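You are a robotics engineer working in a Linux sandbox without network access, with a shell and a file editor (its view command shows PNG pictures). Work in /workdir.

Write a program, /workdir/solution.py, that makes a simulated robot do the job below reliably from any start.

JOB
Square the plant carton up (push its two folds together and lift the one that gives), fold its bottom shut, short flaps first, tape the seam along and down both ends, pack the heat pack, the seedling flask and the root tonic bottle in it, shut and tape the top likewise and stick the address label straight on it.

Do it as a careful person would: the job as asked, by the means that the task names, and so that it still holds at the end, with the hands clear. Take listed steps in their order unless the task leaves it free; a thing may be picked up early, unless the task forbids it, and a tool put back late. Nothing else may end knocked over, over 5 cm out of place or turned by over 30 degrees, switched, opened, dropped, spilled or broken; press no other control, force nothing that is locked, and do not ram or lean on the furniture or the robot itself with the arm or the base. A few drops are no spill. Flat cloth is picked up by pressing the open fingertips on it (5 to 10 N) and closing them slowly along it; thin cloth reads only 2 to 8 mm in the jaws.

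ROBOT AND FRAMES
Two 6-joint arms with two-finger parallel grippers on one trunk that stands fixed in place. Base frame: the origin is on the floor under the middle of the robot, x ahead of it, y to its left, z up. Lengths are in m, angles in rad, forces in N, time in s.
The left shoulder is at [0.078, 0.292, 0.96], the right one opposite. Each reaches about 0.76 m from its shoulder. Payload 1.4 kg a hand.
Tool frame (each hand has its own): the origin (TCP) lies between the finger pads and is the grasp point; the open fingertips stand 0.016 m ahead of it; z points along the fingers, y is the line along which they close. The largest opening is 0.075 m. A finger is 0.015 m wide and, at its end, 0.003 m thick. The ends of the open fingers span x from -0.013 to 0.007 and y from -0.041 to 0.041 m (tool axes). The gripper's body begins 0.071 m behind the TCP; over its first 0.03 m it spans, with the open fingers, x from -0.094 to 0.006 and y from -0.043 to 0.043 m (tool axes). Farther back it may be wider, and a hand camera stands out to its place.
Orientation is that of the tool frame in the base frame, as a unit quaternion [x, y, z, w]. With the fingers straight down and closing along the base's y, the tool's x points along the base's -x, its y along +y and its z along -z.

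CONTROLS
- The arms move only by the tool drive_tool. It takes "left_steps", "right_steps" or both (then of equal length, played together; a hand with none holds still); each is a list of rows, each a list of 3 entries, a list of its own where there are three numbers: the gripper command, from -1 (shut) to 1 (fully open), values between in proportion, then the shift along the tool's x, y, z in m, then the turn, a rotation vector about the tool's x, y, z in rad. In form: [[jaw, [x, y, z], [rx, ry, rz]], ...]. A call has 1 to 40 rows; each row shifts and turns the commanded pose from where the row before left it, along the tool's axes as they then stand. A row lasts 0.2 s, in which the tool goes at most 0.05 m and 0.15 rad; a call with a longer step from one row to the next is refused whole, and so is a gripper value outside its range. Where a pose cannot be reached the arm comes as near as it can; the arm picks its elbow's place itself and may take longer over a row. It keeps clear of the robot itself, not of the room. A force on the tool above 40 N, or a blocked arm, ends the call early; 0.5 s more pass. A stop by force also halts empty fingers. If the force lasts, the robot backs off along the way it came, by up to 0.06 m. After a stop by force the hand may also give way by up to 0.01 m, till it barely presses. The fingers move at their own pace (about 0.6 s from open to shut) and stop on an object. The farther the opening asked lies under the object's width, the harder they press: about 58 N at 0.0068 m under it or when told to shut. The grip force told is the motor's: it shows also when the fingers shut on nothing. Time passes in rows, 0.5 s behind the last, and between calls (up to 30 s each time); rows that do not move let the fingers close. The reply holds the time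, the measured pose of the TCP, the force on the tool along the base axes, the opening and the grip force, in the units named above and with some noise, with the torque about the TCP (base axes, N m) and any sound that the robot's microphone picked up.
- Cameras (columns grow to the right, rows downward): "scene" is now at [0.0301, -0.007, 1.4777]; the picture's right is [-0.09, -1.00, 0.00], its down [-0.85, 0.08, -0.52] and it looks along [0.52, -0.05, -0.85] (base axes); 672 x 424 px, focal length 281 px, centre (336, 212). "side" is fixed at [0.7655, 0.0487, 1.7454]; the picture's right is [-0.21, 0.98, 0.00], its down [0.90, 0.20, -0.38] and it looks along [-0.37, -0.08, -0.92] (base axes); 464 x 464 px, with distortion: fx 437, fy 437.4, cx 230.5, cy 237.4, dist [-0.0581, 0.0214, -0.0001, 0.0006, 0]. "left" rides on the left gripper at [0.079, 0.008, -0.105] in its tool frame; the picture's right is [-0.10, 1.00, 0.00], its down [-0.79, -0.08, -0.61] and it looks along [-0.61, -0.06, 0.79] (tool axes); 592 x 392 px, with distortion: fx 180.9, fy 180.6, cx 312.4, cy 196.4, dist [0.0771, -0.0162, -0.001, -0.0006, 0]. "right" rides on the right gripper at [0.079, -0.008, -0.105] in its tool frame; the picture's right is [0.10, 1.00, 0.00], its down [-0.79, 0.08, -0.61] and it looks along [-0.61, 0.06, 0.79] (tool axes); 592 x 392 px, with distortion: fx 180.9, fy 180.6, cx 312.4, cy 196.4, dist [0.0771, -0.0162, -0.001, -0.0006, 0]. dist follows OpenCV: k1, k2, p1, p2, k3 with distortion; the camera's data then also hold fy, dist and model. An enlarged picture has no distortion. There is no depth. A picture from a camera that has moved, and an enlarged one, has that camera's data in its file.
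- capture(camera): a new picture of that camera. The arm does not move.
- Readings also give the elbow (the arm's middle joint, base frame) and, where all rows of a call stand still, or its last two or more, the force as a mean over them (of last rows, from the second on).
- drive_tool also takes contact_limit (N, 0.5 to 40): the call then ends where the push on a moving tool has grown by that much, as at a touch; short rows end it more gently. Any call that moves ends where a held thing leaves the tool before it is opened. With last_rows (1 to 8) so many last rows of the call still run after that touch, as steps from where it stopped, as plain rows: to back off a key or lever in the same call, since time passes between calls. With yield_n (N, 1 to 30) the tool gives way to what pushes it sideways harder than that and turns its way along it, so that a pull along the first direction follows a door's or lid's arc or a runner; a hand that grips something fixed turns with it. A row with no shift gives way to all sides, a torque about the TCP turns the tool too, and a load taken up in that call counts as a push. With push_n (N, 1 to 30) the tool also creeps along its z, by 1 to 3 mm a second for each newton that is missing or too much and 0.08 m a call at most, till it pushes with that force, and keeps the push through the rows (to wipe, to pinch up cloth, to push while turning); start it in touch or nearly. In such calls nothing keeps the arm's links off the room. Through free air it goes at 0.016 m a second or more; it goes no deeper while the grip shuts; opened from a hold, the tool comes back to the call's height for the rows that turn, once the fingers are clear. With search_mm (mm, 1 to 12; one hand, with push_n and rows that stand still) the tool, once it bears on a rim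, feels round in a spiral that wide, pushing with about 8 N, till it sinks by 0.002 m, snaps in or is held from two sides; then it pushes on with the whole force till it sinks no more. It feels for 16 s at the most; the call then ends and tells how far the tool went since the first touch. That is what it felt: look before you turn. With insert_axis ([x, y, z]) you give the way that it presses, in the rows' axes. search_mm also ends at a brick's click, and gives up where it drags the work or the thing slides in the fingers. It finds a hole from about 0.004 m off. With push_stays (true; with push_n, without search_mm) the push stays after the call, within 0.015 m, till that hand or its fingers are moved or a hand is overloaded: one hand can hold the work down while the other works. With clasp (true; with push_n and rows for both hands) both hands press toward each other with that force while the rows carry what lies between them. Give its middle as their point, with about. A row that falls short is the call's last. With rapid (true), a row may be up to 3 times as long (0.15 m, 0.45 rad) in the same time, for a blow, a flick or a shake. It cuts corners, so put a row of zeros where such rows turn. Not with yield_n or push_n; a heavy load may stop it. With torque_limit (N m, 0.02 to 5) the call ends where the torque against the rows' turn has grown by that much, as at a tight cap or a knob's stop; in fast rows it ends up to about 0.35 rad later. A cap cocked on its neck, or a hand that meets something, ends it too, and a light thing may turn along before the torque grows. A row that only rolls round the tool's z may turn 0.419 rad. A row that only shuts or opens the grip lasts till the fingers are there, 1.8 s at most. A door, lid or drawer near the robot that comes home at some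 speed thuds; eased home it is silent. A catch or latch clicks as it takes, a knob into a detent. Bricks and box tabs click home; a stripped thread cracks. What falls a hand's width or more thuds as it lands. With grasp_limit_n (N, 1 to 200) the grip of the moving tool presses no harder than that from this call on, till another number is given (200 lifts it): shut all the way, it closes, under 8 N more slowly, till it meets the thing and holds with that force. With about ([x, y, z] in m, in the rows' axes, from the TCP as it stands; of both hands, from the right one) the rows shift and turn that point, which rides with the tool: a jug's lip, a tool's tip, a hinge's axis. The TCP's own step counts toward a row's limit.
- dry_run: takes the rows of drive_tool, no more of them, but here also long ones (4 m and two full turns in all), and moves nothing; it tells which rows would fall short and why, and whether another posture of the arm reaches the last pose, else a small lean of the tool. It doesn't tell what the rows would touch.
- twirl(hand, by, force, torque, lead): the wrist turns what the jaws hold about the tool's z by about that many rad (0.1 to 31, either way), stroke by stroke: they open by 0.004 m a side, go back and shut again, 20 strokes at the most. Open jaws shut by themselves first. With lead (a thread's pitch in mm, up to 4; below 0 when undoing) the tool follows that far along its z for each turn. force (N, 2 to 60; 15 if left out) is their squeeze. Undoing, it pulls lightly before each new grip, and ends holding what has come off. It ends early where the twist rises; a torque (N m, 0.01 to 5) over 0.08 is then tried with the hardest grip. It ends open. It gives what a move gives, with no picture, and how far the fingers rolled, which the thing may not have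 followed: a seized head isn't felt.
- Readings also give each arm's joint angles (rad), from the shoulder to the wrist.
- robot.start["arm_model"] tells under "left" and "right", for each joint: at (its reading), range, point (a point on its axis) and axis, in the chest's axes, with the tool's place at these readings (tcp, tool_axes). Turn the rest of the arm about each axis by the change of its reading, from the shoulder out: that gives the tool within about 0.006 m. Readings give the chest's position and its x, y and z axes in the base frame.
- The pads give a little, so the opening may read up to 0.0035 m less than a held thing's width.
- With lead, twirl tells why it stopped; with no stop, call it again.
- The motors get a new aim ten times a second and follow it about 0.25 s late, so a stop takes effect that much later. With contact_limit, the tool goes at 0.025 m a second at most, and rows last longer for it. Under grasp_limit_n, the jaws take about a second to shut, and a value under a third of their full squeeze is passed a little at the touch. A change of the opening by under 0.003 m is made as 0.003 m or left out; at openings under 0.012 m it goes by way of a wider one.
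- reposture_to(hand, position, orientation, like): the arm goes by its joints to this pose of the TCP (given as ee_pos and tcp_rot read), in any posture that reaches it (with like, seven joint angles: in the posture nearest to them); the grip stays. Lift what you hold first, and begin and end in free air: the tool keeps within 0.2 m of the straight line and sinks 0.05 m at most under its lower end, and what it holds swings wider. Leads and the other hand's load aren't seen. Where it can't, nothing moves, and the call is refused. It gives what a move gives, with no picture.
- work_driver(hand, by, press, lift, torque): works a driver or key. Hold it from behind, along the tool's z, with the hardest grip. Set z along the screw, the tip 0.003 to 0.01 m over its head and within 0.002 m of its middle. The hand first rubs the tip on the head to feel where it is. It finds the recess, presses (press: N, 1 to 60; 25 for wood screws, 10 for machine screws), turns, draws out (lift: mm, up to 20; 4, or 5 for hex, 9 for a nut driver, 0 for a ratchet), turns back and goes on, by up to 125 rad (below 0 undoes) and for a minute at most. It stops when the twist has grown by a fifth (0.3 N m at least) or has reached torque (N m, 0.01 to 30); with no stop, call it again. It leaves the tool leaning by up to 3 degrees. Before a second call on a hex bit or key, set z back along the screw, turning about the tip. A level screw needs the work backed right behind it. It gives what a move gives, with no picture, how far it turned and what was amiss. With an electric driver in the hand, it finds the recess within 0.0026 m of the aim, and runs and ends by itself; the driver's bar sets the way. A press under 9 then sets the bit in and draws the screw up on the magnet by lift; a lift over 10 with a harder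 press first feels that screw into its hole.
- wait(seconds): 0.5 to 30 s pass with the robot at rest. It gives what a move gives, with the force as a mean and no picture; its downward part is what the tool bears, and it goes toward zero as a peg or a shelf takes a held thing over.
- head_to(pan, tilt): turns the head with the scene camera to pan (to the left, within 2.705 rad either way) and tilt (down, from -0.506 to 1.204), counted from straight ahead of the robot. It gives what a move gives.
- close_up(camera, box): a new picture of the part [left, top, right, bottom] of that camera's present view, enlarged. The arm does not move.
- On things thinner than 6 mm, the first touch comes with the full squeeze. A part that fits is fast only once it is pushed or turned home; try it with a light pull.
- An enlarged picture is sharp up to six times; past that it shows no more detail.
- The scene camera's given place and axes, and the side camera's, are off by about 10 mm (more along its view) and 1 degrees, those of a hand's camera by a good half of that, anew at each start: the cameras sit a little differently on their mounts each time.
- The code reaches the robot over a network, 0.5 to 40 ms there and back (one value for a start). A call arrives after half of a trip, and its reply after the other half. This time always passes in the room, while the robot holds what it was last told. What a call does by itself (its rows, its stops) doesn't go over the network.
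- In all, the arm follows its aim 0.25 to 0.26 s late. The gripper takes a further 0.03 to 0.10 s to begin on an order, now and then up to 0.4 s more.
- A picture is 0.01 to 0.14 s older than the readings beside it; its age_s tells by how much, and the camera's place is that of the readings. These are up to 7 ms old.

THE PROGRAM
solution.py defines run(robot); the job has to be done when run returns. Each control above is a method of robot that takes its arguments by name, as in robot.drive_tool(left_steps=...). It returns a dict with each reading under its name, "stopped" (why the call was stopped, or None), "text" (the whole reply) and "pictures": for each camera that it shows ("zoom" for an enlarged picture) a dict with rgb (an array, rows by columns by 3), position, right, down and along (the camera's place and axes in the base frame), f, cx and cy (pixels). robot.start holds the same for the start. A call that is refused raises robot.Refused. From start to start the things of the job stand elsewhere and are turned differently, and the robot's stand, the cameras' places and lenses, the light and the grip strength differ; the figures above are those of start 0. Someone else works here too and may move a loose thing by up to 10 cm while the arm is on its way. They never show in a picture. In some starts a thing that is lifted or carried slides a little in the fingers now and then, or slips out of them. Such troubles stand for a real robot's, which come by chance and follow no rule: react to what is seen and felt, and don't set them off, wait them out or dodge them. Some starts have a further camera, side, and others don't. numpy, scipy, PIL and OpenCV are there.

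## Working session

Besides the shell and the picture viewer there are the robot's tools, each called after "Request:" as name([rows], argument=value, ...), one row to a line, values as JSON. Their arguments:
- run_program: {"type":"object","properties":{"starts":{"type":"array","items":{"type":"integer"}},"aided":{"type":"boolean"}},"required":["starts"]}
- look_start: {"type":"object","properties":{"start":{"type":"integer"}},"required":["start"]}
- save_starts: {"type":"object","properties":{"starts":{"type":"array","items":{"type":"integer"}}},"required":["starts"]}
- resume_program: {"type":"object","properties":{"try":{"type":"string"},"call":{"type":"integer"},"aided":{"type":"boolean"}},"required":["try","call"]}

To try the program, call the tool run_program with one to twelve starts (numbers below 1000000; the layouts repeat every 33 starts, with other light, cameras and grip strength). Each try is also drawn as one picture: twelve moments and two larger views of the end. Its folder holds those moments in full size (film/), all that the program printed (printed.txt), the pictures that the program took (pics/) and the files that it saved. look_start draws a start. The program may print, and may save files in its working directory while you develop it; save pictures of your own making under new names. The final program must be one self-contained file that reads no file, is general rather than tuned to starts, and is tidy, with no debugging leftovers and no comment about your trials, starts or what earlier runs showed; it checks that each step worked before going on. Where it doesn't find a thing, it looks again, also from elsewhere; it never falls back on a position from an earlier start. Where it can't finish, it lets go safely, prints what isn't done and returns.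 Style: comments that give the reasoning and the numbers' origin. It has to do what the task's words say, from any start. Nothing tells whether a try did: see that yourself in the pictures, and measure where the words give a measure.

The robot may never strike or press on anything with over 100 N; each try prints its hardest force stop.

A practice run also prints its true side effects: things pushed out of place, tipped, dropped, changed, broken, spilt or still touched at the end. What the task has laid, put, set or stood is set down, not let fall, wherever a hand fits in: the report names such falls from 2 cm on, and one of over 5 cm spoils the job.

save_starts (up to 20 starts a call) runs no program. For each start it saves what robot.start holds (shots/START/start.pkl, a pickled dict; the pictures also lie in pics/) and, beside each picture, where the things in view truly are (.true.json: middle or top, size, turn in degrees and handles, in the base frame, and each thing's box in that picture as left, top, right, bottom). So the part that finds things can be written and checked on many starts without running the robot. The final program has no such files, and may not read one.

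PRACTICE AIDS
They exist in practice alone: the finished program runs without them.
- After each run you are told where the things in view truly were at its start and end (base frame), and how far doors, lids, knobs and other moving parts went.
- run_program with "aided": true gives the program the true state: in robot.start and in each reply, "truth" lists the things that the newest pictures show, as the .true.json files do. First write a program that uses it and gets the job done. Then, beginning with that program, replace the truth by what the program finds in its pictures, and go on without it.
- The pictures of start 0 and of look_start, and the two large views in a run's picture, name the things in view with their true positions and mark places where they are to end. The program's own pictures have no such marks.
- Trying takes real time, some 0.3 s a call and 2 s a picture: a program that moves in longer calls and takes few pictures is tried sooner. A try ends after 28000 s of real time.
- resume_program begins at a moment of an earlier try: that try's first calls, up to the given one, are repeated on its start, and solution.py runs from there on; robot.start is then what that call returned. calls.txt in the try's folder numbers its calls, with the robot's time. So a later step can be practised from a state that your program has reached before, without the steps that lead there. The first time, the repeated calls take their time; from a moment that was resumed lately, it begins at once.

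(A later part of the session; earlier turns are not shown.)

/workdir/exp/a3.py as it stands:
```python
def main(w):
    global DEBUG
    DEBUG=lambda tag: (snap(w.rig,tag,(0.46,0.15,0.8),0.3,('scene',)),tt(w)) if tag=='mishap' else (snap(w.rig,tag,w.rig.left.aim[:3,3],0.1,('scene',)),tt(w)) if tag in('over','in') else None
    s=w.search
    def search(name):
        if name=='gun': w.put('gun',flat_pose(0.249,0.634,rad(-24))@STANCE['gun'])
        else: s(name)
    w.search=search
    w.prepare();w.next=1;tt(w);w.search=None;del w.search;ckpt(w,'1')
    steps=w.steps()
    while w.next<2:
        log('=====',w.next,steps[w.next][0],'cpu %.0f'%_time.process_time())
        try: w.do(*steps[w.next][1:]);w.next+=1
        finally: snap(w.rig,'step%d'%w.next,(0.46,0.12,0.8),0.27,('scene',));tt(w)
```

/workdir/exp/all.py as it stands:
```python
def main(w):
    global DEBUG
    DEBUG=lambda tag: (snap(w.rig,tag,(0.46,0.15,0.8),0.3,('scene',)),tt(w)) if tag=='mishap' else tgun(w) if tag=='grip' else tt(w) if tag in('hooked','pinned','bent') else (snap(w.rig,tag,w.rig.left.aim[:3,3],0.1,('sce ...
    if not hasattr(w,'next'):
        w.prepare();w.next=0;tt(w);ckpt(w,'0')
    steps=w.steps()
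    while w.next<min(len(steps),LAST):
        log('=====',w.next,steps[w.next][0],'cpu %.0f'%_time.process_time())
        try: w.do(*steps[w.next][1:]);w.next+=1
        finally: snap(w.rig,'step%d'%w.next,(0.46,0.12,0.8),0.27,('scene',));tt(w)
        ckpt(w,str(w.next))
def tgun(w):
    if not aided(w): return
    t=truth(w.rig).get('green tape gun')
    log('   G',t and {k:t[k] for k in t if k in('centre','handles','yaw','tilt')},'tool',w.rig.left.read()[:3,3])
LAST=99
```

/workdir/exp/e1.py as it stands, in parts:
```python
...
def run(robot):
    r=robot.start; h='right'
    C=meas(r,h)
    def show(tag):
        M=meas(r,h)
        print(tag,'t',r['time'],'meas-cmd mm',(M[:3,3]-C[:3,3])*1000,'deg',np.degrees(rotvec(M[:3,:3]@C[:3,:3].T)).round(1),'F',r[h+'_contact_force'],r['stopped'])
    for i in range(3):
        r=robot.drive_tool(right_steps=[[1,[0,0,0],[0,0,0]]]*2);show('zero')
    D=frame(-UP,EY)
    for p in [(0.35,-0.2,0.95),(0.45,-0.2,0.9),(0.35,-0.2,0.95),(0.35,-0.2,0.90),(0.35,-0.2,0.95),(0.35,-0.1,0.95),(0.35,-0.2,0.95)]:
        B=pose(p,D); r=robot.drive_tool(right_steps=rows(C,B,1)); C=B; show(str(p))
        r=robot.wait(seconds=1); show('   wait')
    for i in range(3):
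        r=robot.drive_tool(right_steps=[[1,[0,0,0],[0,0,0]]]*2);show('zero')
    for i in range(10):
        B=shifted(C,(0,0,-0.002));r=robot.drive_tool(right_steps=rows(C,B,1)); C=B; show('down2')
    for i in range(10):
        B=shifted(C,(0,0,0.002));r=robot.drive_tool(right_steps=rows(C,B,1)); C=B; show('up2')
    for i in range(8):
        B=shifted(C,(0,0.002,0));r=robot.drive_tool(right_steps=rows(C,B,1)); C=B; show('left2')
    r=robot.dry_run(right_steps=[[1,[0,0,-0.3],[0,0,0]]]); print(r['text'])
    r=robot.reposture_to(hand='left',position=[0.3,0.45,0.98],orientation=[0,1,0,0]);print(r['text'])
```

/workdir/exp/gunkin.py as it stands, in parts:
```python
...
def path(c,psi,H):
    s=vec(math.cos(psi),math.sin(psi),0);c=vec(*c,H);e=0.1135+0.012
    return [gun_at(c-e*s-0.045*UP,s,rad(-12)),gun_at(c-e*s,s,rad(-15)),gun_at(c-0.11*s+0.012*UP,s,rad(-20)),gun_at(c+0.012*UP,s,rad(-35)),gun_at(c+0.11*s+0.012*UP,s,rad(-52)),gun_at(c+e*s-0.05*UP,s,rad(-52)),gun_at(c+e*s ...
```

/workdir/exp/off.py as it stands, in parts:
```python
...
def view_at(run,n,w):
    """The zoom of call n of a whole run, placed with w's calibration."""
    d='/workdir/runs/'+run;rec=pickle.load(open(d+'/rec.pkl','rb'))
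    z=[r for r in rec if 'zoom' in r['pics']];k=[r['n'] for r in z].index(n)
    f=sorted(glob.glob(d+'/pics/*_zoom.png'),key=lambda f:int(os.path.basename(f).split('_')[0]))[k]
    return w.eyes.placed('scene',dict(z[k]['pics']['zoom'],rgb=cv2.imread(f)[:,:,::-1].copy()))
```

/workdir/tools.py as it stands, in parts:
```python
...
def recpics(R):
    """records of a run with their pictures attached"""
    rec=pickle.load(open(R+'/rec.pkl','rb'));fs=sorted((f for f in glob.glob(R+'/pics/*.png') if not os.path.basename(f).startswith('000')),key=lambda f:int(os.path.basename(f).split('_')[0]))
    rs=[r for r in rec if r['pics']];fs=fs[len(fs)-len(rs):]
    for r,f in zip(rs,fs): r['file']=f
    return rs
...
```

View /tmp/b.png

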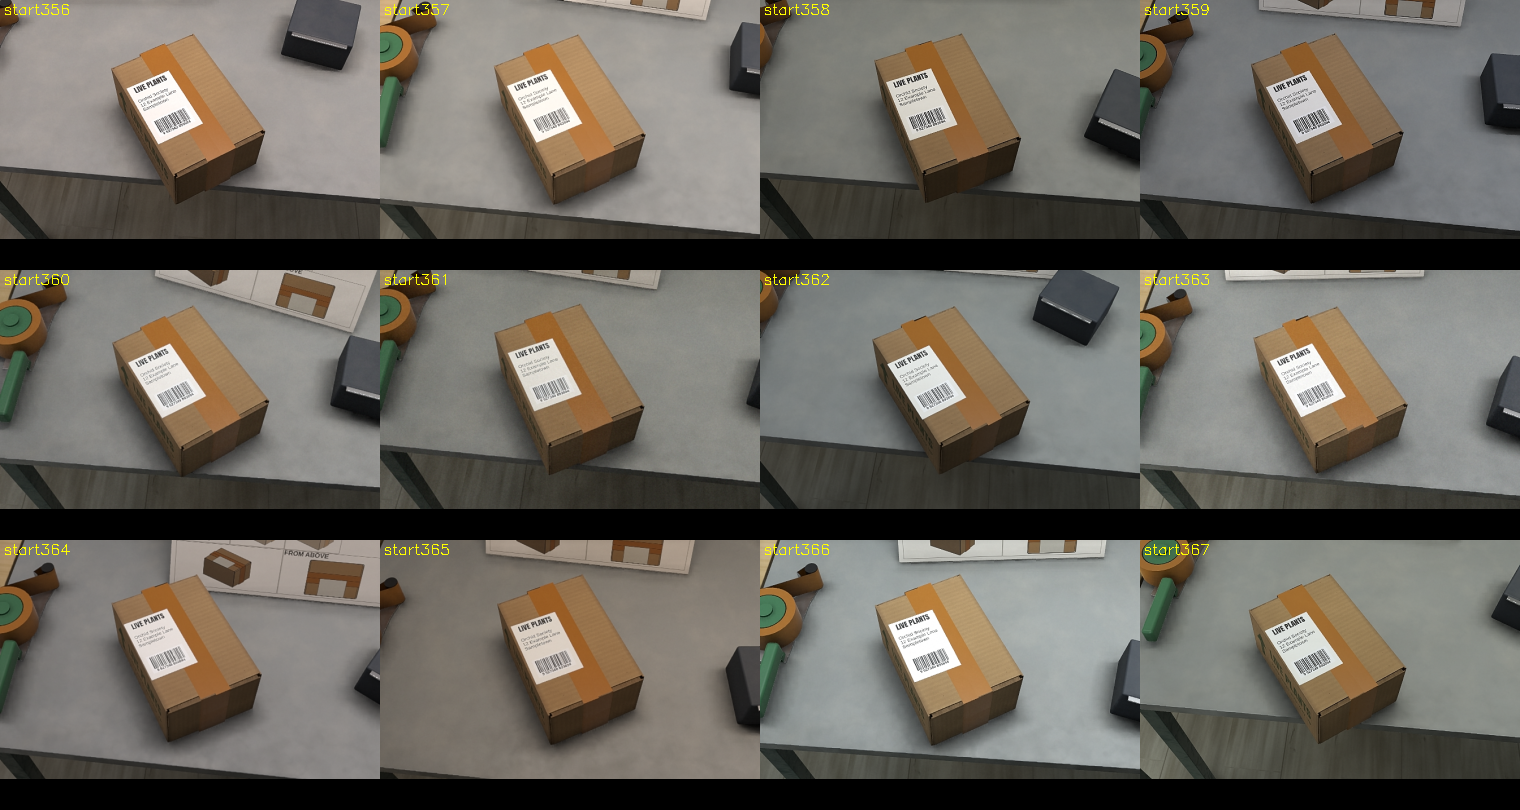

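```bash
cd /workdir && d=runs/178_start365/pics; ./mont 3 440 $d/540_zoom.png $d/557_zoom.png $d/581_zoom.png $d/607_zoom.png $d/634_zoom.png $d/652_zoom.png; cat peek.py | head -30
```

```text
import numpy as np, cv2, json
def run(robot):
    s=robot.start
    out={k:np.round(s[k],4).tolist() for k in s if k.endswith(('ee_pos','opening','force','angles'))}
    out['stopped']=s.get('stopped')
    ims=[]
    for c in ('scene','left','right'):
        r=robot.capture(camera=c)
        if c=='scene':
            out['truth']=[{k:t[k] for k in t if k in('name','centre','yaw','tilt','angle','turned_to','state')} if 'flap' not in t['name'] else t for t in r['truth'] if any(n in t['name'] for n in('carton','flask','bottle','heat','gun'))]
            r=robot.close_up(camera='scene',box=[170,70,470,300]);c='zoom'
        im=r['pictures'][c]['rgb'];ims.append(cv2.resize(im,(im.shape[1]*330//im.shape[0],330))[:,:,::-1])
    cv2.imwrite('peek.png',np.hstack(ims));json.dump(out,open('peek.json','w'))
```

View /tmp/a.png

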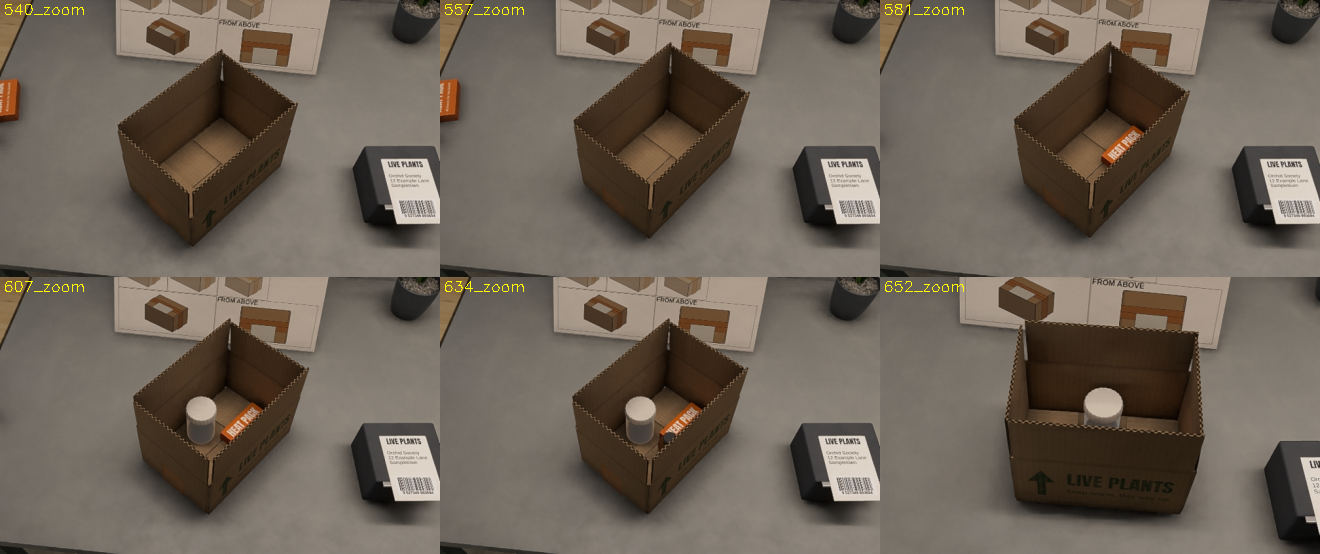

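```bash
cd /workdir && cat > seq.py <<'EOF'
import sys,glob,os,json,cv2,numpy as np
ims=[]
for d in sorted(glob.glob('/workdir/runs/%03d_start*'%int(sys.argv[1]))):
    num=lambda f:int(os.path.basename(f).split('_')[0])
    z=sorted(glob.glob(d+'/pics/*_zoom.png'),key=num)
    allp=sorted(map(num,glob.glob(d+'/pics/*.png')))
    L=sorted(glob.glob(d+'/pics/*_left.json'),key=num)
    out=[]
    for f in L:
        j=json.load(open(f));p=np.array(j['position']);a=np.array(j['along'])
        if num(f)<45: continue
        q=p+a*(0.77-p[2])/a[2] if a[2]<-0.2 else None
        tag='T' if p[1]<0.2 and p[2]>1.0 and a[2]>-0.5 else '%.2f,%.2f'%(p[0],p[1])
        if out and num(f)-out[-1][0]<=6 and tag!='T': out[-1]=(num(f),out[-1][1],out[-1][2]+1)
        else: out.append((num(f),tag,1))
    print(d[-3:],' '.join('%d:%s%s'%(n,t,'' if k==2 or t=='T' else 'x%d'%k) for n,t,k in out))
    gaps=[b for a,b in zip(z,z[1:]) if num(b)-num(a)>=52]
    im=cv2.imread(gaps[0]);h,w=im.shape[:2];im=cv2.resize(im,(340,340*h//w),interpolation=cv2.INTER_AREA)
    t=np.zeros((215,340,3),np.uint8);t[:min(215,im.shape[0])]=im[:215]
    cv2.putText(t,'%s %s'%(d[-3:],[num(g) for g in gaps]),(3,14),0,0.5,(0,255,255),1);ims.append(t)
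cv2.imwrite('/tmp/a.png',np.vstack([np.hstack(ims[i:i+4]) for i in range(0,len(ims),4)]))
EOF
python3 seq.py 178
```

```text
356 89:0.37,0.47 116:0.35,0.35 146:0.54,0.19 178:0.51,0.19 388:0.33,0.69 418:0.19,0.08x1 569:0.45,0.44 597:0.30,0.48 621:0.44,0.41 716:0.33,0.70 745:0.22,0.08x1 812:0.17,0.81
357 86:0.38,0.37 113:0.47,0.21 144:0.32,0.25 177:0.58,0.08 458:0.30,0.59 485:0.20,0.07x1 612:0.43,0.37 639:0.31,0.40 659:0.45,0.29 753:0.30,0.59 782:0.23,0.07x1 850:0.15,0.70
358 90:0.39,0.41 116:0.40,0.32 140:0.40,0.31 163:0.40,0.30 186:0.40,0.30 211:0.30,0.32 233:0.66,0.23x1 251:0.64,0.20x1 272:0.61,0.32 474:0.35,0.65 503:0.21,0.08x1 641:0.40,0.35 664:0.45,0.36 689:0.31,0.43 783:0.35,0.65 809:0.21,0.08x1 885:0.20,0.78
359 87:0.34,0.36 117:0.44,0.27 145:0.36,0.26 172:0.52,0.19 388:0.31,0.62 414:0.19,0.06x1 562:0.41,0.37 587:0.30,0.40 607:0.37,0.40 693:0.31,0.62 722:0.22,0.07x1 789:0.15,0.71
360 88:0.36,0.35 113:0.49,0.28 147:0.32,0.22 173:0.24,0.24 382:0.31,0.59 410:0.20,0.08x1 532:0.40,0.36 552:0.37,0.33 577:0.29,0.38 662:0.31,0.59 690:0.22,0.08x1 761:0.16,0.70x3
361 88:0.40,0.37 112:0.29,0.25 138:0.38,0.22 167:0.62,0.35 397:0.34,0.60 419:0.22,0.07x1 543:0.45,0.33x1 550:0.45,0.34x1 575:0.31,0.40 600:0.41,0.34 692:0.34,0.60 719:0.24,0.08x1 784:0.19,0.72
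362 87:0.43,0.42 118:0.52,0.32 149:0.31,0.32 177:0.60,0.00x1 194:0.59,0.00x1 208:0.60,0.03x1 224:0.58,-0.02x1 239:0.60,0.02x1 254:0.56,-0.02x1 274:0.50,-0.00 501:0.35,0.71 528:0.19,0.08x1 665:0.47,0.38 689:0.48,0.42 710:0.31,0.50 797:0.35,0.71 821:0.22,0.07x1 887:0.19,0.80
363 89:0.33,0.37 117:0.50,0.18 145:0.24,0.24 172:0.34,0.23 370:0.31,0.62 395:0.19,0.07x1 542:0.42,0.37 564:0.30,0.40 586:0.36,0.39 672:0.31,0.62 697:0.22,0.08x1 770:0.14,0.69x3
364 89:0.34,0.35 119:0.58,0.33 146:0.32,0.20 191:0.40,0.24 373:0.29,0.60 403:0.20,0.07x1 553:0.37,0.39x3 572:0.33,0.38 597:0.25,0.36 618:0.25,0.35 701:0.30,0.59 727:0.22,0.07x1 791:0.13,0.68
365 90:0.28,0.42 118:0.33,0.32 149:0.51,0.35 178:0.50,0.19 397:0.25,0.66 423:0.18,0.07x1 565:0.43,0.41 591:0.31,0.45 614:0.43,0.37 714:0.25,0.66 743:0.21,0.07x1 811:0.08,0.73
366 88:0.33,0.35 116:0.27,0.24 145:0.48,0.15 175:0.52,0.15 389:0.31,0.59 414:0.20,0.08x1 546:0.41,0.31 573:0.30,0.38 601:0.37,0.40 685:0.32,0.58 710:0.23,0.07x1 778:0.16,0.69
367 86:0.46,0.36 117:0.34,0.26 144:0.54,0.15 175:0.54,0.17 362:0.35,0.61 389:0.20,0.06x1 533:0.45,0.33 565:0.32,0.41 595:0.39,0.42 692:0.35,0.61 718:0.22,0.07x1 786:0.20,0.73
```

View /tmp/a.png

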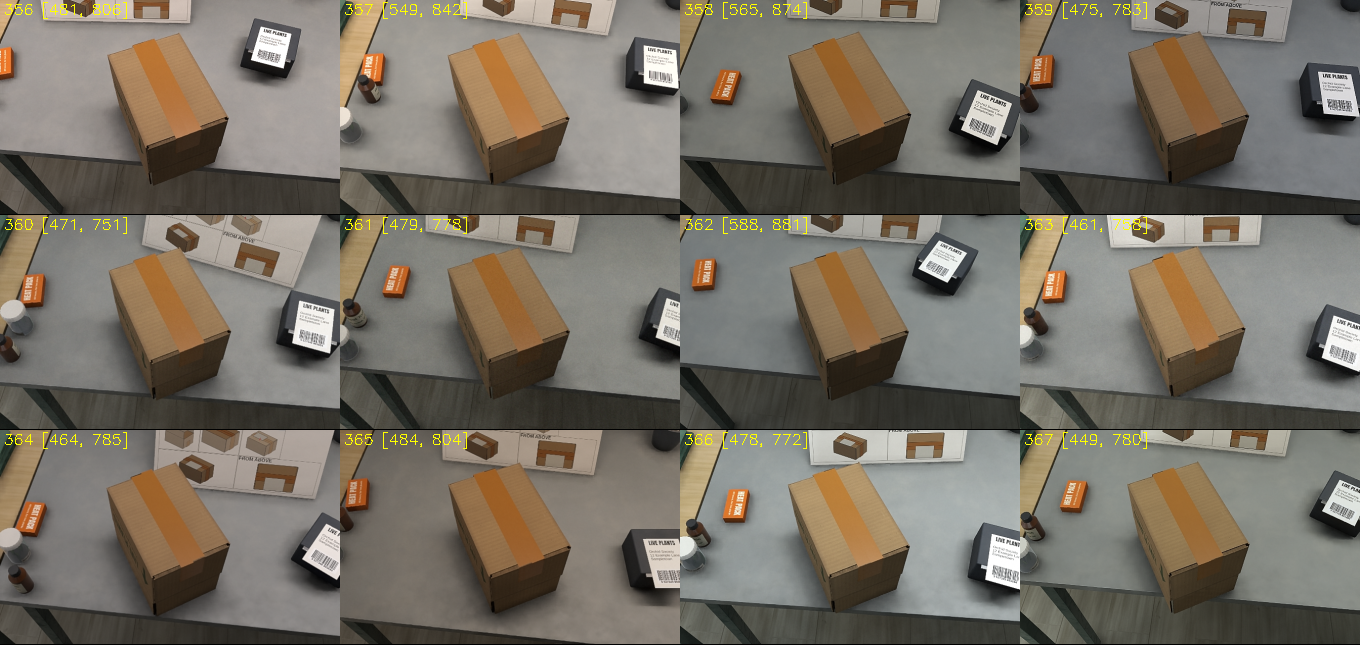

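```bash
cd /workdir && p=runs/178_start358/pics; ls $p | grep png | sort -n | awk -F_ '$1>=105 && $1<=215' | tr '\n' ' '; echo; ls runs/178_start364/pics | grep png | sort -n | awk -F_ '$1>=540 && $1<=640' | tr '\n' ' '; echo;  ls runs/178_start357/pics | grep png | sort -n | awk -F_ '$1>=185 && $1<=455' | sed 's/_zoom.png//' | tr '\n' ' '; echo; sed -n 108,140p runs/178_start358/calls.txt | awk '{printf "%s:%s:%s ",$1,$2,$4}'
```

```text
106_zoom.png 107_zoom.png 108_zoom.png 109_zoom.png 110_zoom.png 114_left.png 116_left.png 132_zoom.png 133_zoom.png 134_zoom.png 135_zoom.png 136_zoom.png 138_left.png 140_left.png 154_zoom.png 155_zoom.png 156_zoom.png 157_zoom.png 158_zoom.png 161_left.png 163_left.png 176_zoom.png 177_zoom.png 178_zoom.png 179_zoom.png 180_zoom.png 183_left.png 186_left.png 200_zoom.png 201_zoom.png 202_zoom.png 203_zoom.png 204_zoom.png 209_left.png 211_left.png 
540_zoom.png 541_zoom.png 542_zoom.png 543_zoom.png 547_left.png 548_zoom.png 550_left.png 553_left.png 565_zoom.png 566_zoom.png 567_zoom.png 568_zoom.png 570_left.png 572_left.png 590_zoom.png 591_zoom.png 592_zoom.png 594_left.png 597_left.png 612_zoom.png 613_zoom.png 614_zoom.png 616_left.png 618_left.png 631_zoom.png 632_zoom.png 634_zoom.png 
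196 197 198 199 200 201 202 203 204 205 206_scene.png 207 210 221_scene.png 222 225 235_scene.png 236 239 269 274 275 276 277 278 279_scene.png 280 283 326 343 359 360 361 362 363 364 368 384 385 386 387 388 394 404 405 406 407 408 410 427 428 429 430 431 434 449 450 451 452 453 455_left.png 
108:133.9:drive_tool 109:134.6:reposture_to 110:137.8:drive_tool 111:138.5:reposture_to 112:138.6:close_up 113:138.6:close_up 114:138.8:close_up 115:138.9:close_up 116:139.6:close_up 117:143.3:drive_tool 118:143.3:capture 119:144.3:drive_tool 120:144.3:capture 121:145.9:drive_tool 122:146.6:drive_tool 123:147.3:drive_tool 124:150.6:drive_tool 125:152.4:drive_tool 126:153.1:drive_tool 127:154.0:drive_tool 128:155.1:drive_tool 129:155.9:reposture_to 130:159.0:drive_tool 131:159.8:reposture_to 132:159.8:close_up 133:159.9:close_up 134:160.0:close_up 135:160.2:close_up 136:160.9:close_up 137:164.6:drive_tool 138:164.7:capture 139:165.7:drive_tool 140:165.7:capture 
```

```bash
cd /workdir && p=runs/178_start358/pics; q=runs/178_start364/pics; r=runs/178_start357/pics; ./mont 5 300 $p/114_left.png $p/138_left.png $p/161_left.png $p/183_left.png $p/209_left.png $q/547_left.png $q/570_left.png $q/590_zoom.png $q/594_left.png $q/616_left.png $r/239_zoom.png $r/269_zoom.png $r/283_zoom.png $r/326_zoom.png $r/359_zoom.png
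```

```text
(no output)
```

View /tmp/a.png

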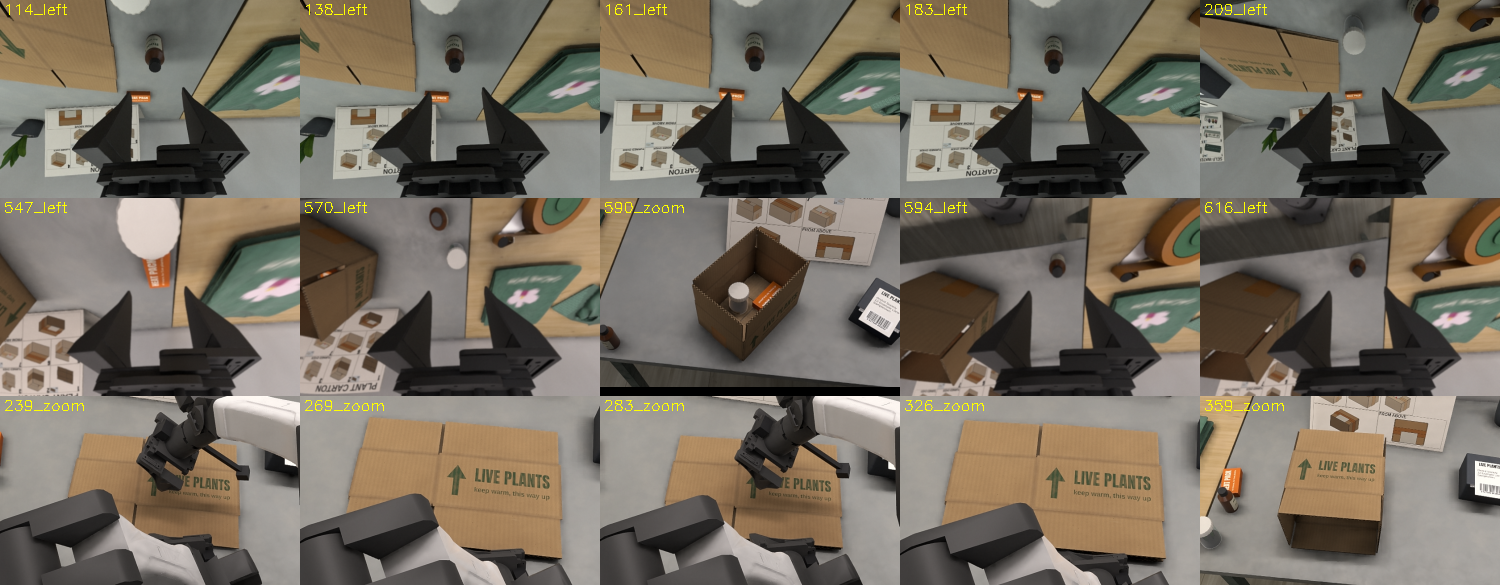

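```bash
cd /workdir && (cat exp/all.py; echo "LAST=3") > /tmp/a3.py && ./mk /tmp/a3.py
```

```text
(no output)
```

Request:
run_program(starts=[357,358], aided=true)

```text
start 357: the program ran to its end; ended at 502 s after 357 calls; force stops 0; side effects: none; picture: runs/179_start357/film.png
truly, at the start (base frame, m): plant carton middle [0.454, 0.023, 0.742], turned -103.0 degrees; heat pack middle [0.587, 0.249, 0.751], turned 23.0 degrees; plant carton inside top [0.405, 0.034, 0.818], turned -103.0 degrees; seedling flask middle [0.427, 0.246, 0.779], turned 153.0 degrees; root tonic bottle middle [0.696, 0.004, 0.781], turned 30.0 degrees; address label middle [0.589, -0.315, 0.815], turned -96.0 degrees; plant carton back bottom flap middle [0.329, -0.103, 0.751], turned to 0.0 degrees (shut 90.0, open 0.0); plant carton right bottom flap middle [0.325, -0.138, 0.744], turned to -0.0 degrees (shut 90.0, open 0.0); plant carton back wall middle [0.421, -0.123, 0.751], turned to 178.0 degrees (shut 90.0, open 0.0); plant carton front bottom flap middle [0.362, 0.044, 0.742], turned to 0.0 degrees (shut 90.0, open 0.0); plant carton back top flap middle [0.512, -0.144, 0.751], turned to 0.0 degrees (shut 90.0, open 0.0); plant carton left bottom flap middle [0.374, 0.077, 0.748], turned to 0.0 degrees (shut 90.0, open 0.0); plant carton left wall middle [0.461, 0.057, 0.748], turned to 2.0 degrees (shut 90.0, open 0.0); plant carton front top flap middle [0.545, 0.003, 0.742], turned to 0.0 degrees (shut 90.0, open 0.0); plant carton left top flap middle [0.549, 0.038, 0.748], turned to 0.0 degrees (shut 90.0, open 0.0); green tape gun middle [0.538, 0.387, 0.769], turned 3.0 degrees
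truly, at the end (base frame, m): plant carton middle [0.51, 0.038, 0.742], turned -90.0 degrees; heat pack middle [0.559, 0.387, 0.751], turned 12.0 degrees; plant carton inside top [0.46, 0.039, 0.819], turned -90.0 degrees; seedling flask middle [0.383, 0.389, 0.779], turned 168.0 degrees; root tonic bottle middle [0.385, 0.287, 0.781], turned 56.0 degrees; address label middle [0.589, -0.315, 0.815], turned -96.0 degrees; green tape gun middle [0.295, 0.632, 0.769], turned -28.0 degrees; pot deck middle [0.518, -0.595, 0.754], turned -2.0 degrees; parts block middle [0.408, -0.82, 0.748], turned -90.0 degrees; level float middle [0.408, -0.863, 0.789], turned -90.0 degrees
truly, parts that move: plant carton back bottom flap turns from 90 (shut) to 0 (open) degrees: 0 at the start, -24.7 to 0.6 on the way, -8.5 at the end; plant carton right bottom flap turns from 90 (shut) to 0 (open) degrees: -0 at the start, -0.7 to 0.4 on the way, -0.7 at the end; plant carton back wall turns from 90 (shut) to 0 (open) degrees: 178 at the start, 45 to 178 on the way, 89.1 at the end; plant carton front bottom flap turns from 90 (shut) to 0 (open) degrees: 0 at the start, -0.8 to 0.1 on the way, -0 at the end; plant carton back top flap turns from 90 (shut) to 0 (open) degrees: 0 at the start, 0 to 0 on the way, 0 at the end; plant carton left bottom flap turns from 90 (shut) to 0 (open) degrees: 0 at the start, 0 to 0.4 on the way, 0.3 at the end; plant carton left wall turns from 90 (shut) to 0 (open) degrees: 2 at the start, 2 to 135 on the way, 90.9 at the end; plant carton front top flap turns from 90 (shut) to 0 (open) degrees: 0 at the start, 0 to 0.3 on the way, 0.3 at the end

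start 358: the program ran to its end; ended at 452 s after 324 calls; force stops 0; side effects: none; picture: runs/179_start358/film.png
truly, at the start (base frame, m): heat pack middle [0.716, 0.251, 0.751], turned 86.0 degrees; plant carton inside top [0.488, 0.125, 0.818], turned -108.0 degrees; seedling flask middle [0.419, 0.301, 0.779], turned -144.0 degrees; root tonic bottle middle [0.516, 0.322, 0.781], turned -29.0 degrees; address label middle [0.459, -0.263, 0.815], turned -113.0 degrees; plant carton back bottom flap middle [0.4, -0.005, 0.751], turned to 0.0 degrees (shut 90.0, open 0.0); plant carton right bottom flap middle [0.393, -0.039, 0.744], turned to -0.0 degrees (shut 90.0, open 0.0); plant carton back wall middle [0.49, -0.033, 0.751], turned to 178.0 degrees (shut 90.0, open 0.0); plant carton front bottom flap middle [0.446, 0.138, 0.742], turned to 0.0 degrees (shut 90.0, open 0.0); plant carton left bottom flap middle [0.46, 0.17, 0.748], turned to 0.0 degrees (shut 90.0, open 0.0); plant carton back top flap middle [0.579, -0.062, 0.751], turned to 0.0 degrees (shut 90.0, open 0.0); plant carton left wall middle [0.546, 0.143, 0.748], turned to 2.0 degrees (shut 90.0, open 0.0); label feeder middle [0.483, -0.273, 0.777], turned -113.0 degrees; plant carton front top flap middle [0.625, 0.081, 0.742], turned to 0.0 degrees (shut 90.0, open 0.0)
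truly, at the end (base frame, m): plant carton middle [0.504, 0.144, 0.742], turned -91.0 degrees; heat pack middle [0.575, 0.345, 0.751], turned -175.0 degrees; plant carton inside top [0.454, 0.145, 0.819], turned -91.0 degrees; seedling flask middle [0.484, 0.443, 0.779], turned -128.0 degrees; root tonic bottle middle [0.387, 0.446, 0.781], turned -10.0 degrees; address label middle [0.459, -0.263, 0.815], turned -113.0 degrees; green tape gun middle [0.342, 0.689, 0.769], turned -32.0 degrees; plant carton left bottom flap middle [0.415, 0.258, 0.819], turned to 0.4 degrees (shut 90.0, open 0.0); parts block middle [0.458, -0.77, 0.748], turned -90.0 degrees; level float middle [0.458, -0.813, 0.789], turned -90.0 degrees; pot deck middle [0.568, -0.545, 0.754], turned -2.0 degrees; label feeder middle [0.483, -0.273, 0.777], turned -113.0 degrees; plant carton left wall middle [0.505, 0.257, 0.819], turned to 90.8 degrees (shut 90.0, open 0.0); level tube middle [0.458, -0.862, 0.78], turned -90.0 degrees; plant carton back bottom flap middle [0.41, 0.147, 0.9], turned to -6.8 degrees (shut 90.0, open 0.0)
truly, parts that move: plant carton back bottom flap turns from 90 (shut) to 0 (open) degrees: 0 at the start, -22.8 to 0.5 on the way, -6.8 at the end; plant carton right bottom flap turns from 90 (shut) to 0 (open) degrees: -0 at the start, -1.2 to 2.5 on the way, 1.5 at the end; plant carton back wall turns from 90 (shut) to 0 (open) degrees: 178 at the start, 45 to 178 on the way, 89.2 at the end; plant carton front bottom flap turns from 90 (shut) to 0 (open) degrees: 0 at the start, -0.5 to 0.4 on the way, -0 at the end; plant carton left bottom flap turns from 90 (shut) to 0 (open) degrees: 0 at the start, 0 to 0.4 on the way, 0.4 at the end; plant carton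 back top flap turns from 90 (shut) to 0 (open) degrees: 0 at the start, 0 to 0 on the way, 0 at the end; plant carton left wall turns from 90 (shut) to 0 (open) degrees: 2 at the start, 2 to 135 on the way, 90.8 at the end; plant carton front top flap turns from 90 (shut) to 0 (open) degrees: 0 at the start, 0 to 0.2 on the way, 0.2 at the end
```

```bash
cd /workdir; for s in 357 358; do echo == $s; grep "=====\|MISHAP\|!!\|pick\|fetch\|spot" runs/179_start$s/log.txt | cut -c1-150; done; sed -n '/===== 2/,$p' runs/179_start357/log.txt | grep -v "^   I" | cut -c1-170 | head -50
```

```text
== 357
===== 0 lay the tape gun ready cpu 20
[76] pick gun 0.0219 0.022
===== 1 make room cpu 27
[95] fetch heat pack 0.0085
[95] spot heat pack [0.556 0.391] 0.015
[103] pick heat pack 0.0496 0.05
[122] fetch flask 0.0085
[122] spot flask [0.376 0.391] 0.015
[134] pick flask 0.0522 0.053
[149] fetch bottle 0.008128406423369568
[149] spot bottle [0.376 0.291] 0.015
[162] pick bottle 0.0365 0.038
===== 2 square the carton up cpu 36
[255] MISHAP the fingertips did not get into the carton
== 358
===== 0 lay the tape gun ready cpu 21
[79] pick gun 0.0218 0.022
===== 1 make room cpu 28
[93] fetch bottle 0.0085
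[93] spot bottle [0.396 0.443] 0.015
[103] pick bottle 0.0364 0.038
[118] fetch flask 0.0085
[118] spot flask [0.496 0.443] 0.015
[128] pick flask 0.0517 0.053
[141] fetch heat pack -1.0
[159] fetch heat pack -1.0
[177] fetch heat pack 0.004140605000984063
[177] spot heat pack [0.576 0.343] 0.01067490234334299
[188] pick heat pack 0.0494 0.05
===== 2 square the carton up cpu 43
[252] MISHAP the fingertips did not get into the carton
===== 2 square the carton up cpu 36
[187] flat [ 0.4354 -0.0501 -0.2179] [ 0.505  -0.0001  0.05  ]
[187] slide flat [0, 0] 0.007163489946148016
[190] carton False [ 0.4379 -0.0495  0.7461] 2.0 [30803] fill 0.997 off 0.0025
[193] behind [array([ 0.0003, -0.003 ,  0.    ]), array([ 0.0068,  0.0019, -0.    ])]
[200] flat [ 0.4985 -0.0043 -0.0343] [0.505  0.0007 0.05  ]
[200] slide flat [0, 0] 0.007163489946148016
[203] carton False [ 0.5016 -0.0055  0.7461] 2.0 [46004] fill 0.996 off 0.0031
[206] behind [array([ 0.0003, -0.0004,  0.    ]), array([ 0.0078,  0.0015, -0.    ])]
[213] flat [ 0.499  -0.0042 -0.0341] [0.505  0.0008 0.05  ]
[213] slide flat [0, 0] 0.007163489946148016
[216] carton False [ 0.5015 -0.0054  0.7461] 2.0 [44987] fill 0.995 off 0.0025
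[219] behind [array([-0.0009,  0.0018,  0.    ]), array([ 0.0097,  0.0013, -0.    ])]
[226] flat [ 0.5025 -0.0021 -0.035 ] [0.505  0.0004 0.05  ]
[229] carton False [ 0.4981 -0.0008  0.7461] 2.0 [46459] fill 0.991 off 0.0044
[238] at edge [-0.1371  0.001   0.0037]
[239] entered [-0.131  -0.0009  0.0061]
[243] hooked [-0.1248 -0.0005  0.038 ]
   T  [0.508, 0.073, 0.742] -92.0 0 {'Kb': -22.7, 'Kt': 0.0, 'bw': 178.0, 'Fb': 0.0, 'Ft': 0.0, 'Lb': 0.4, 'Lt': 0.0, 'lw': 2.0}
[250] in [-0.1249 -0.0014  0.0088]
[255] pinned depth -0.0003 z -0.0038 (np.float64(0.0014605489919945437), np.float64(0.0018960644772580849))
   T  [0.508, 0.073, 0.742] -92.0 0 {'Kb': -7.8, 'Kt': 0.0, 'bw': 178.0, 'Fb': -0.1, 'Ft': 0.0, 'Lb': 0.4, 'Lt': 0.0, 'lw': 2.0, 'Rb': -0.1}
[255] MISHAP the fingertips did not get into the carton
   T  [0.508, 0.073, 0.742] -92.0 0 {'Kb': -7.8, 'Kt': 0.0, 'bw': 178.0, 'Fb': -0.1, 'Ft': 0.0, 'Lb': 0.4, 'Lt': 0.0, 'lw': 2.0, 'Rb': -0.1}
[261] carton False [0.5089 0.0006 0.7461] 2.0 [57615] fill 0.945 off 0.0078
[262] see label scene [ 0.5887 -0.314 ] -6.058072872611442 share 1.00 moved 0.0001
[263] see heat pack scene [0.5568 0.3858] 13.809383796462368 share 0.91 moved 0.0000
[264] see flask scene [0.3803 0.3867] 1.0003514124928092 share 1.00 moved 0.0000
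[265] see bottle scene [0.3817 0.2852] -4.138326105655659 share 0.85 moved 0.0000
[267] flat [ 0.5141  0.     -0.0237] [0.5141 0.     0.05  ]
[270] carton False [0.5028 0.002  0.7461] 2.0 [49863] fill 0.989 off 0.0122
[282] at edge [-0.1366  0.0007  0.0117]
[293] at edge [-0.141  -0.0002  0.0052]
[294] entered [-0.137   0.0002  0.0053]
[298] hooked [-0.1251  0.0027  0.0355]
   T  [0.513, 0.076, 0.742] -92.0 0 {'Kb': -24.7, 'Kt': 0.0, 'bw': 178.0, 'Fb': 0.0, 'Ft': 0.3, 'Lb': 0.3, 'Lt': 0.0, 'lw': 2.0, 'Rb': -0.0}
[305] in [-0.1237 -0.001   0.0074]
[310] pinned depth 0.0117 z -0.0041 (np.float64(0.00501478434993335), np.float64(0.00016878982764975377))
   T  [0.513, 0.076, 0.742] -92.0 0 {'Kb': -10.5, 'Kt': 0.0, 'bw': 178.0, 'Fb': -0.1, 'Ft': 0.3, 'Lb': 0.3, 'Lt': 0.0, 'lw': 2.0, 'Rb': -0.0}
[310] lift 0.008 (np.float64(0.6108652381980153), 0.2)
   T  [0.513, 0.077, 0.742] -91.0 0 {'Kb': -8.2, 'Kt': 0.0, 'bw': 89.1, 'Fb': -0.0, 'Ft': 0.3, 'Lb': 0.3, 'Lt': 0.0, 'lw': 90.9, 'Rb': 0.4}
[325] carton False [0.5104 0.0224 0.7938] 42.082851281846295 [51094, 51081] fill 0.943 off 0.0082
[325] overbend [0.5104 0.0224] 0 0 0.0034999999999999476
[325] carry 1 17 0.015
[325] push left 0 0.01
[325] overbend [ 0.5104 -0.0176] 0 0 0.0034999999999999476
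[325] carry 1 17 0.015
[325] with room -0.008 0.01 [ 0.5104 -0.0176]
[327] carton False [0.511  0.0236 0.7938] 42.082851281846295 [59366] fill 0.953 off 0.0026
[337] carton False [ 0.5091 -0.0201  0.7876] 35.9951747085813 [59519] fill 0.948 off 0.0126
```

```bash
cd /workdir && sed -n 120,205p runs/178_start358/calls.txt | awk '{d=$2-p;p=$2;printf "%s:%s(%.1f) ",$1,substr($4,1,3),d}'; echo; sed -n 590,632p runs/178_start364/calls.txt | awk '{d=$2-p;p=$2;printf "%s:%s(%.1f) ",$1,substr($4,1,3),d}'; echo; sed -n '/^class Arm/,$p' src/b_rig.py | grep -n "def grip" -A26; grep -n "held thing\|slipped" src/*.py | cut -c1-170; sed -i "s/out\['stopped'\]=s.get('stopped')/out['stopped']=s.get('stopped');out['text']=s.get('text','')[:300]/" peek.py; cp peek.py solution.py
```

```text
120:cap(144.3) 121:dri(1.6) 122:dri(0.7) 123:dri(0.7) 124:dri(3.3) 125:dri(1.8) 126:dri(0.7) 127:dri(0.9) 128:dri(1.1) 129:rep(0.8) 130:dri(3.1) 131:rep(0.8) 132:clo(0.0) 133:clo(0.1) 134:clo(0.1) 135:clo(0.2) 136:clo(0.7) 137:dri(3.7) 138:cap(0.1) 139:dri(1.0) 140:cap(0.0) 141:dri(1.6) 142:dri(0.7) 143:dri(0.7) 144:dri(0.7) 145:dri(0.8) 146:dri(4.7) 147:dri(0.7) 148:dri(0.7) 149:dri(1.1) 150:dri(0.8) 151:dri(3.1) 152:clo(0.0) 153:clo(0.1) 154:clo(0.2) 155:clo(0.1) 156:clo(0.6) 157:dri(3.7) 158:cap(0.0) 159:dri(1.0) 160:dri(0.7) 161:cap(0.0) 162:dri(1.5) 163:dri(3.2) 164:dri(1.3) 165:dri(1.7) 166:dri(0.8) 167:dri(0.7) 168:dri(0.8) 169:dri(1.5) 170:dri(0.8) 171:dri(0.9) 172:dri(1.7) 173:dri(2.0) 174:clo(0.0) 175:clo(0.1) 176:clo(0.1) 177:clo(0.2) 178:clo(0.7) 179:dri(3.0) 180:dri(0.7) 181:dri(0.7) 182:cap(0.0) 183:dri(1.7) 184:cap(0.0) 185:dri(1.4) 186:dri(0.7) 187:dri(2.3) 188:dri(1.4) 189:dri(1.5) 190:dri(0.7) 191:dri(1.6) 192:dri(0.7) 193:dri(0.8) 194:dri(0.9) 195:dri(1.8) 196:dri(2.3) 197:clo(0.0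) 198:clo(0.1) 199:clo(0.2) 200:clo(0.7) 201:clo(0.1) 202:dri(5.5) 203:dri(0.7) 204:cap(0.0) 205:clo(0.3) 
590:dri(947.0) 591:clo(0.0) 592:clo(0.1) 593:dri(4.4) 594:dri(3.8) 595:clo(0.0) 596:dri(2.0) 597:dri(2.4) 598:dri(1.1) 599:wai(6.5) 600:dri(0.9) 601:dri(1.3) 602:dri(4.2) 603:dri(4.4) 604:clo(0.0) 605:clo(0.1) 606:dri(6.0) 607:clo(0.0) 608:dri(0.8) 609:dri(1.4) 610:dri(0.7) 611:dri(0.7) 612:dri(4.9) 613:dri(2.1) 614:dri(0.9) 615:dri(3.0) 616:wai(6.5) 617:dri(2.1) 618:dri(2.1) 619:dri(0.7) 620:dri(0.7) 621:dri(0.9) 622:dri(1.8) 623:dri(4.4) 624:clo(0.1) 625:clo(0.0) 626:dri(7.6) 627:clo(0.0) 628:dri(1.9) 629:dri(5.0) 630:dri(2.1) 631:dri(0.8) 632:dri(2.9) 
112:    def grip(self, jaw, force=None):
113-        self.jaw = jaw
114-        options = {} if force is None else {"grasp_limit_n": force}
115-        self.rig.play({self: [self.aim]}, {self: self.push}, **options)
116-        return self.opening()
117-
118-    def ease(self):
119-        """A load that has slid down in the jaws lands early. The arm must not press on it, or it would drop as they open."""
120-        if self.read()[2, 3] > self.aim[2, 3] + 0.008:
121-            self.restart()
122-        self.move(self.aim)
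123-
124-    def settle(self, tolerance=0.001, tries=4):
125-        """In free air: trim each joint until the tool reads its aim. If it does not follow, it touches something."""
126-        before = math.inf
127-        for _ in range(tries):
128-            d, a = apart(self.read(), self.aim)
129-            if d < tolerance and a < 12 * tolerance or d > max(0.007, 0.8 * before):
130-                break
131-            before = d
132-            error = self.solve(self.aim)[0] - self.joints()
133-            off = np.abs(error) > tolerance * vec(1, 1, 1, 2, 2, 5)
134-            self.lead = np.where(off, 0.8 * LAG * np.sign(error), self.lead)
135-            self.trim = np.clip(self.trim + np.where(off, error, 0) * 0.9, -0.1, 0.1)
136-            self.rig.play({self: [self.aim]}, {self: self.push})
137-
138-
src/b_rig.py:115:        return "held thing" in stop and self.load is None and self.jaw != PINCH
src/g_look.py:45:        return "held thing" in (self.rig.reply["stopped"] or "") or self.rig.call("wait", seconds=1)[arm.hand + "_opening"] < 0.006
src/g_look.py:57:        """What slipped from the jaws over the carton may yet have bounced off it."""
src/h_i_turn.py:92:            raise Mishap("the carton has slipped from between the hands")
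src/j_fold.py:37:            raise Mishap("the flap has slipped from the jaws")
src/k_tape.py:126:        It is best well in from the edge, so that the gun would stay on the bench if it slipped from the jaws.
src/l_pack.py:109:            raise Mishap("the %s has slipped from the jaws" % name)
```

Request:
resume_program(try="runs/178_start358", call=125, aided=true)

```text
start 358: the program ran to its end; ended at 152 s after 4 calls; force stops 0; side effects: none; picture: runs/180_start358/film.png
truly, at the start (base frame, m): heat pack middle [0.716, 0.251, 0.751], turned 86.0 degrees; plant carton inside top [0.488, 0.125, 0.818], turned -108.0 degrees; seedling flask middle [0.419, 0.301, 0.779], turned -144.0 degrees; root tonic bottle middle [0.516, 0.322, 0.781], turned -29.0 degrees; address label middle [0.459, -0.263, 0.815], turned -113.0 degrees; plant carton back bottom flap middle [0.4, -0.005, 0.751], turned to 0.0 degrees (shut 90.0, open 0.0); plant carton right bottom flap middle [0.393, -0.039, 0.744], turned to -0.0 degrees (shut 90.0, open 0.0); plant carton back wall middle [0.49, -0.033, 0.751], turned to 178.0 degrees (shut 90.0, open 0.0); plant carton front bottom flap middle [0.446, 0.138, 0.742], turned to 0.0 degrees (shut 90.0, open 0.0); plant carton left bottom flap middle [0.46, 0.17, 0.748], turned to 0.0 degrees (shut 90.0, open 0.0); plant carton back top flap middle [0.579, -0.062, 0.751], turned to 0.0 degrees (shut 90.0, open 0.0); plant carton left wall middle [0.546, 0.143, 0.748], turned to 2.0 degrees (shut 90.0, open 0.0); label feeder middle [0.483, -0.273, 0.777], turned -113.0 degrees; plant carton front top flap middle [0.625, 0.081, 0.742], turned to 0.0 degrees (shut 90.0, open 0.0)
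truly, at the end (base frame, m): plant carton middle [0.535, 0.11, 0.742], turned -108.0 degrees; heat pack middle [0.716, 0.251, 0.751], turned 86.0 degrees; plant carton inside top [0.488, 0.125, 0.818], turned -108.0 degrees; seedling flask middle [0.419, 0.301, 0.779], turned -144.0 degrees; root tonic bottle middle [0.518, 0.319, 0.781], turned -33.0 degrees; address label middle [0.459, -0.263, 0.815], turned -113.0 degrees; plant carton left bottom flap middle [0.46, 0.17, 0.748], turned to 0.0 degrees (shut 90.0, open 0.0); plant carton left wall middle [0.546, 0.143, 0.748], turned to 2.0 degrees (shut 90.0, open 0.0); plant carton front bottom flap middle [0.446, 0.138, 0.742], turned to 0.0 degrees (shut 90.0, open 0.0); plant carton left top flap middle [0.632, 0.116, 0.748], turned to 0.0 degrees (shut 90.0, open 0.0); plant carton front top flap middle [0.625, 0.081, 0.742], turned to 0.0 degrees (shut 90.0, open 0.0); plant carton back bottom flap middle [0.4, -0.005, 0.751], turned to 0.0 degrees (shut 90.0, open 0.0); plant carton back wall middle [0.49, -0.033, 0.751], turned to 178.0 degrees (shut 90.0, open 0.0); green tape gun middle [0.347, 0.69, 0.769], turned -32.0 degrees; parts block middle [0.458, -0.77, 0.748], turned -90.0 degrees; plant carton back top flap middle [0.579, -0.062, 0.751], turned to 0.0 degrees (shut 90.0, open 0.0)
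truly, parts that move: plant carton back bottom flap turns from 90 (shut) to 0 (open) degrees: 0 at the start, 0 to 0 on the way, 0 at the end; plant carton right bottom flap turns from 90 (shut) to 0 (open) degrees: -0 at the start, -0 to -0 on the way, -0 at the end; plant carton back wall turns from 90 (shut) to 0 (open) degrees: 178 at the start, 178 to 178 on the way, 178 at the end; plant carton front bottom flap turns from 90 (shut) to 0 (open) degrees: 0 at the start, 0 to 0 on the way, 0 at the end; plant carton left bottom flap turns from 90 (shut) to 0 (open) degrees: 0 at the start, 0 to 0 on the way, 0 at the end; plant carton back top flap turns from 90 (shut) to 0 (open) degrees: 0 at the start, 0 to 0 on the way, 0 at the end; plant carton left wall turns from 90 (shut) to 0 (open) degrees: 2 at the start, 2 to 2 on the way, 2 at the end; plant carton front top flap turns from 90 (shut) to 0 (open) degrees: 0 at the start, 0 to 0 on the way, 0 at the end
```

```bash
cd /workdir && cp final_v5.py solution.py; python3 -c "
import json
j=json.load(open('runs/180_start358/peek.json'))
for k,v in j.items():
    if k=='truth': print([t for t in v if 'bottle' in t['name']])
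    elif not k.startswith('right'): print(k,v)"
```

```text
left_ee_pos [0.5067, 0.3174, 0.8432]
left_contact_force [-4.8, -1.3, -0.9]
left_opening 0.0125
left_gripper_force 0.1
left_joint angles [-0.019, 0.628, 0.0, 1.545, 0.642, 1.642, 0.072]
stopped stopped in row 3 (left hand): the held thing left the tool; the commanded pose is now the measured one
text time: 152.4
left_ee_pos: [0.5067, 0.3174, 0.8432]
left_tcp_rot: [-0.05, 0.985, 0.031, 0.164]
left_contact_force: [-4.8, -1.3, -0.9]
left_wrist_torque: [0.02, -0.1, -0.02]
left_opening: 0.0125
left_gripper_force: 0.1
left_joint angles: [-0.019, 0.628, 0.0, 1.545, 0.642, 1.642, 0.072]
left_elbow: [0.2
[{'name': 'root tonic bottle', 'centre': [0.518, 0.319, 0.781], 'yaw': -33.0, 'tilt': 0}]
```

```bash
cd /workdir && cmp solution.py final_v5.py && cmp solution.py runs/178_start356/solution.py && echo same
```

```text
same
```

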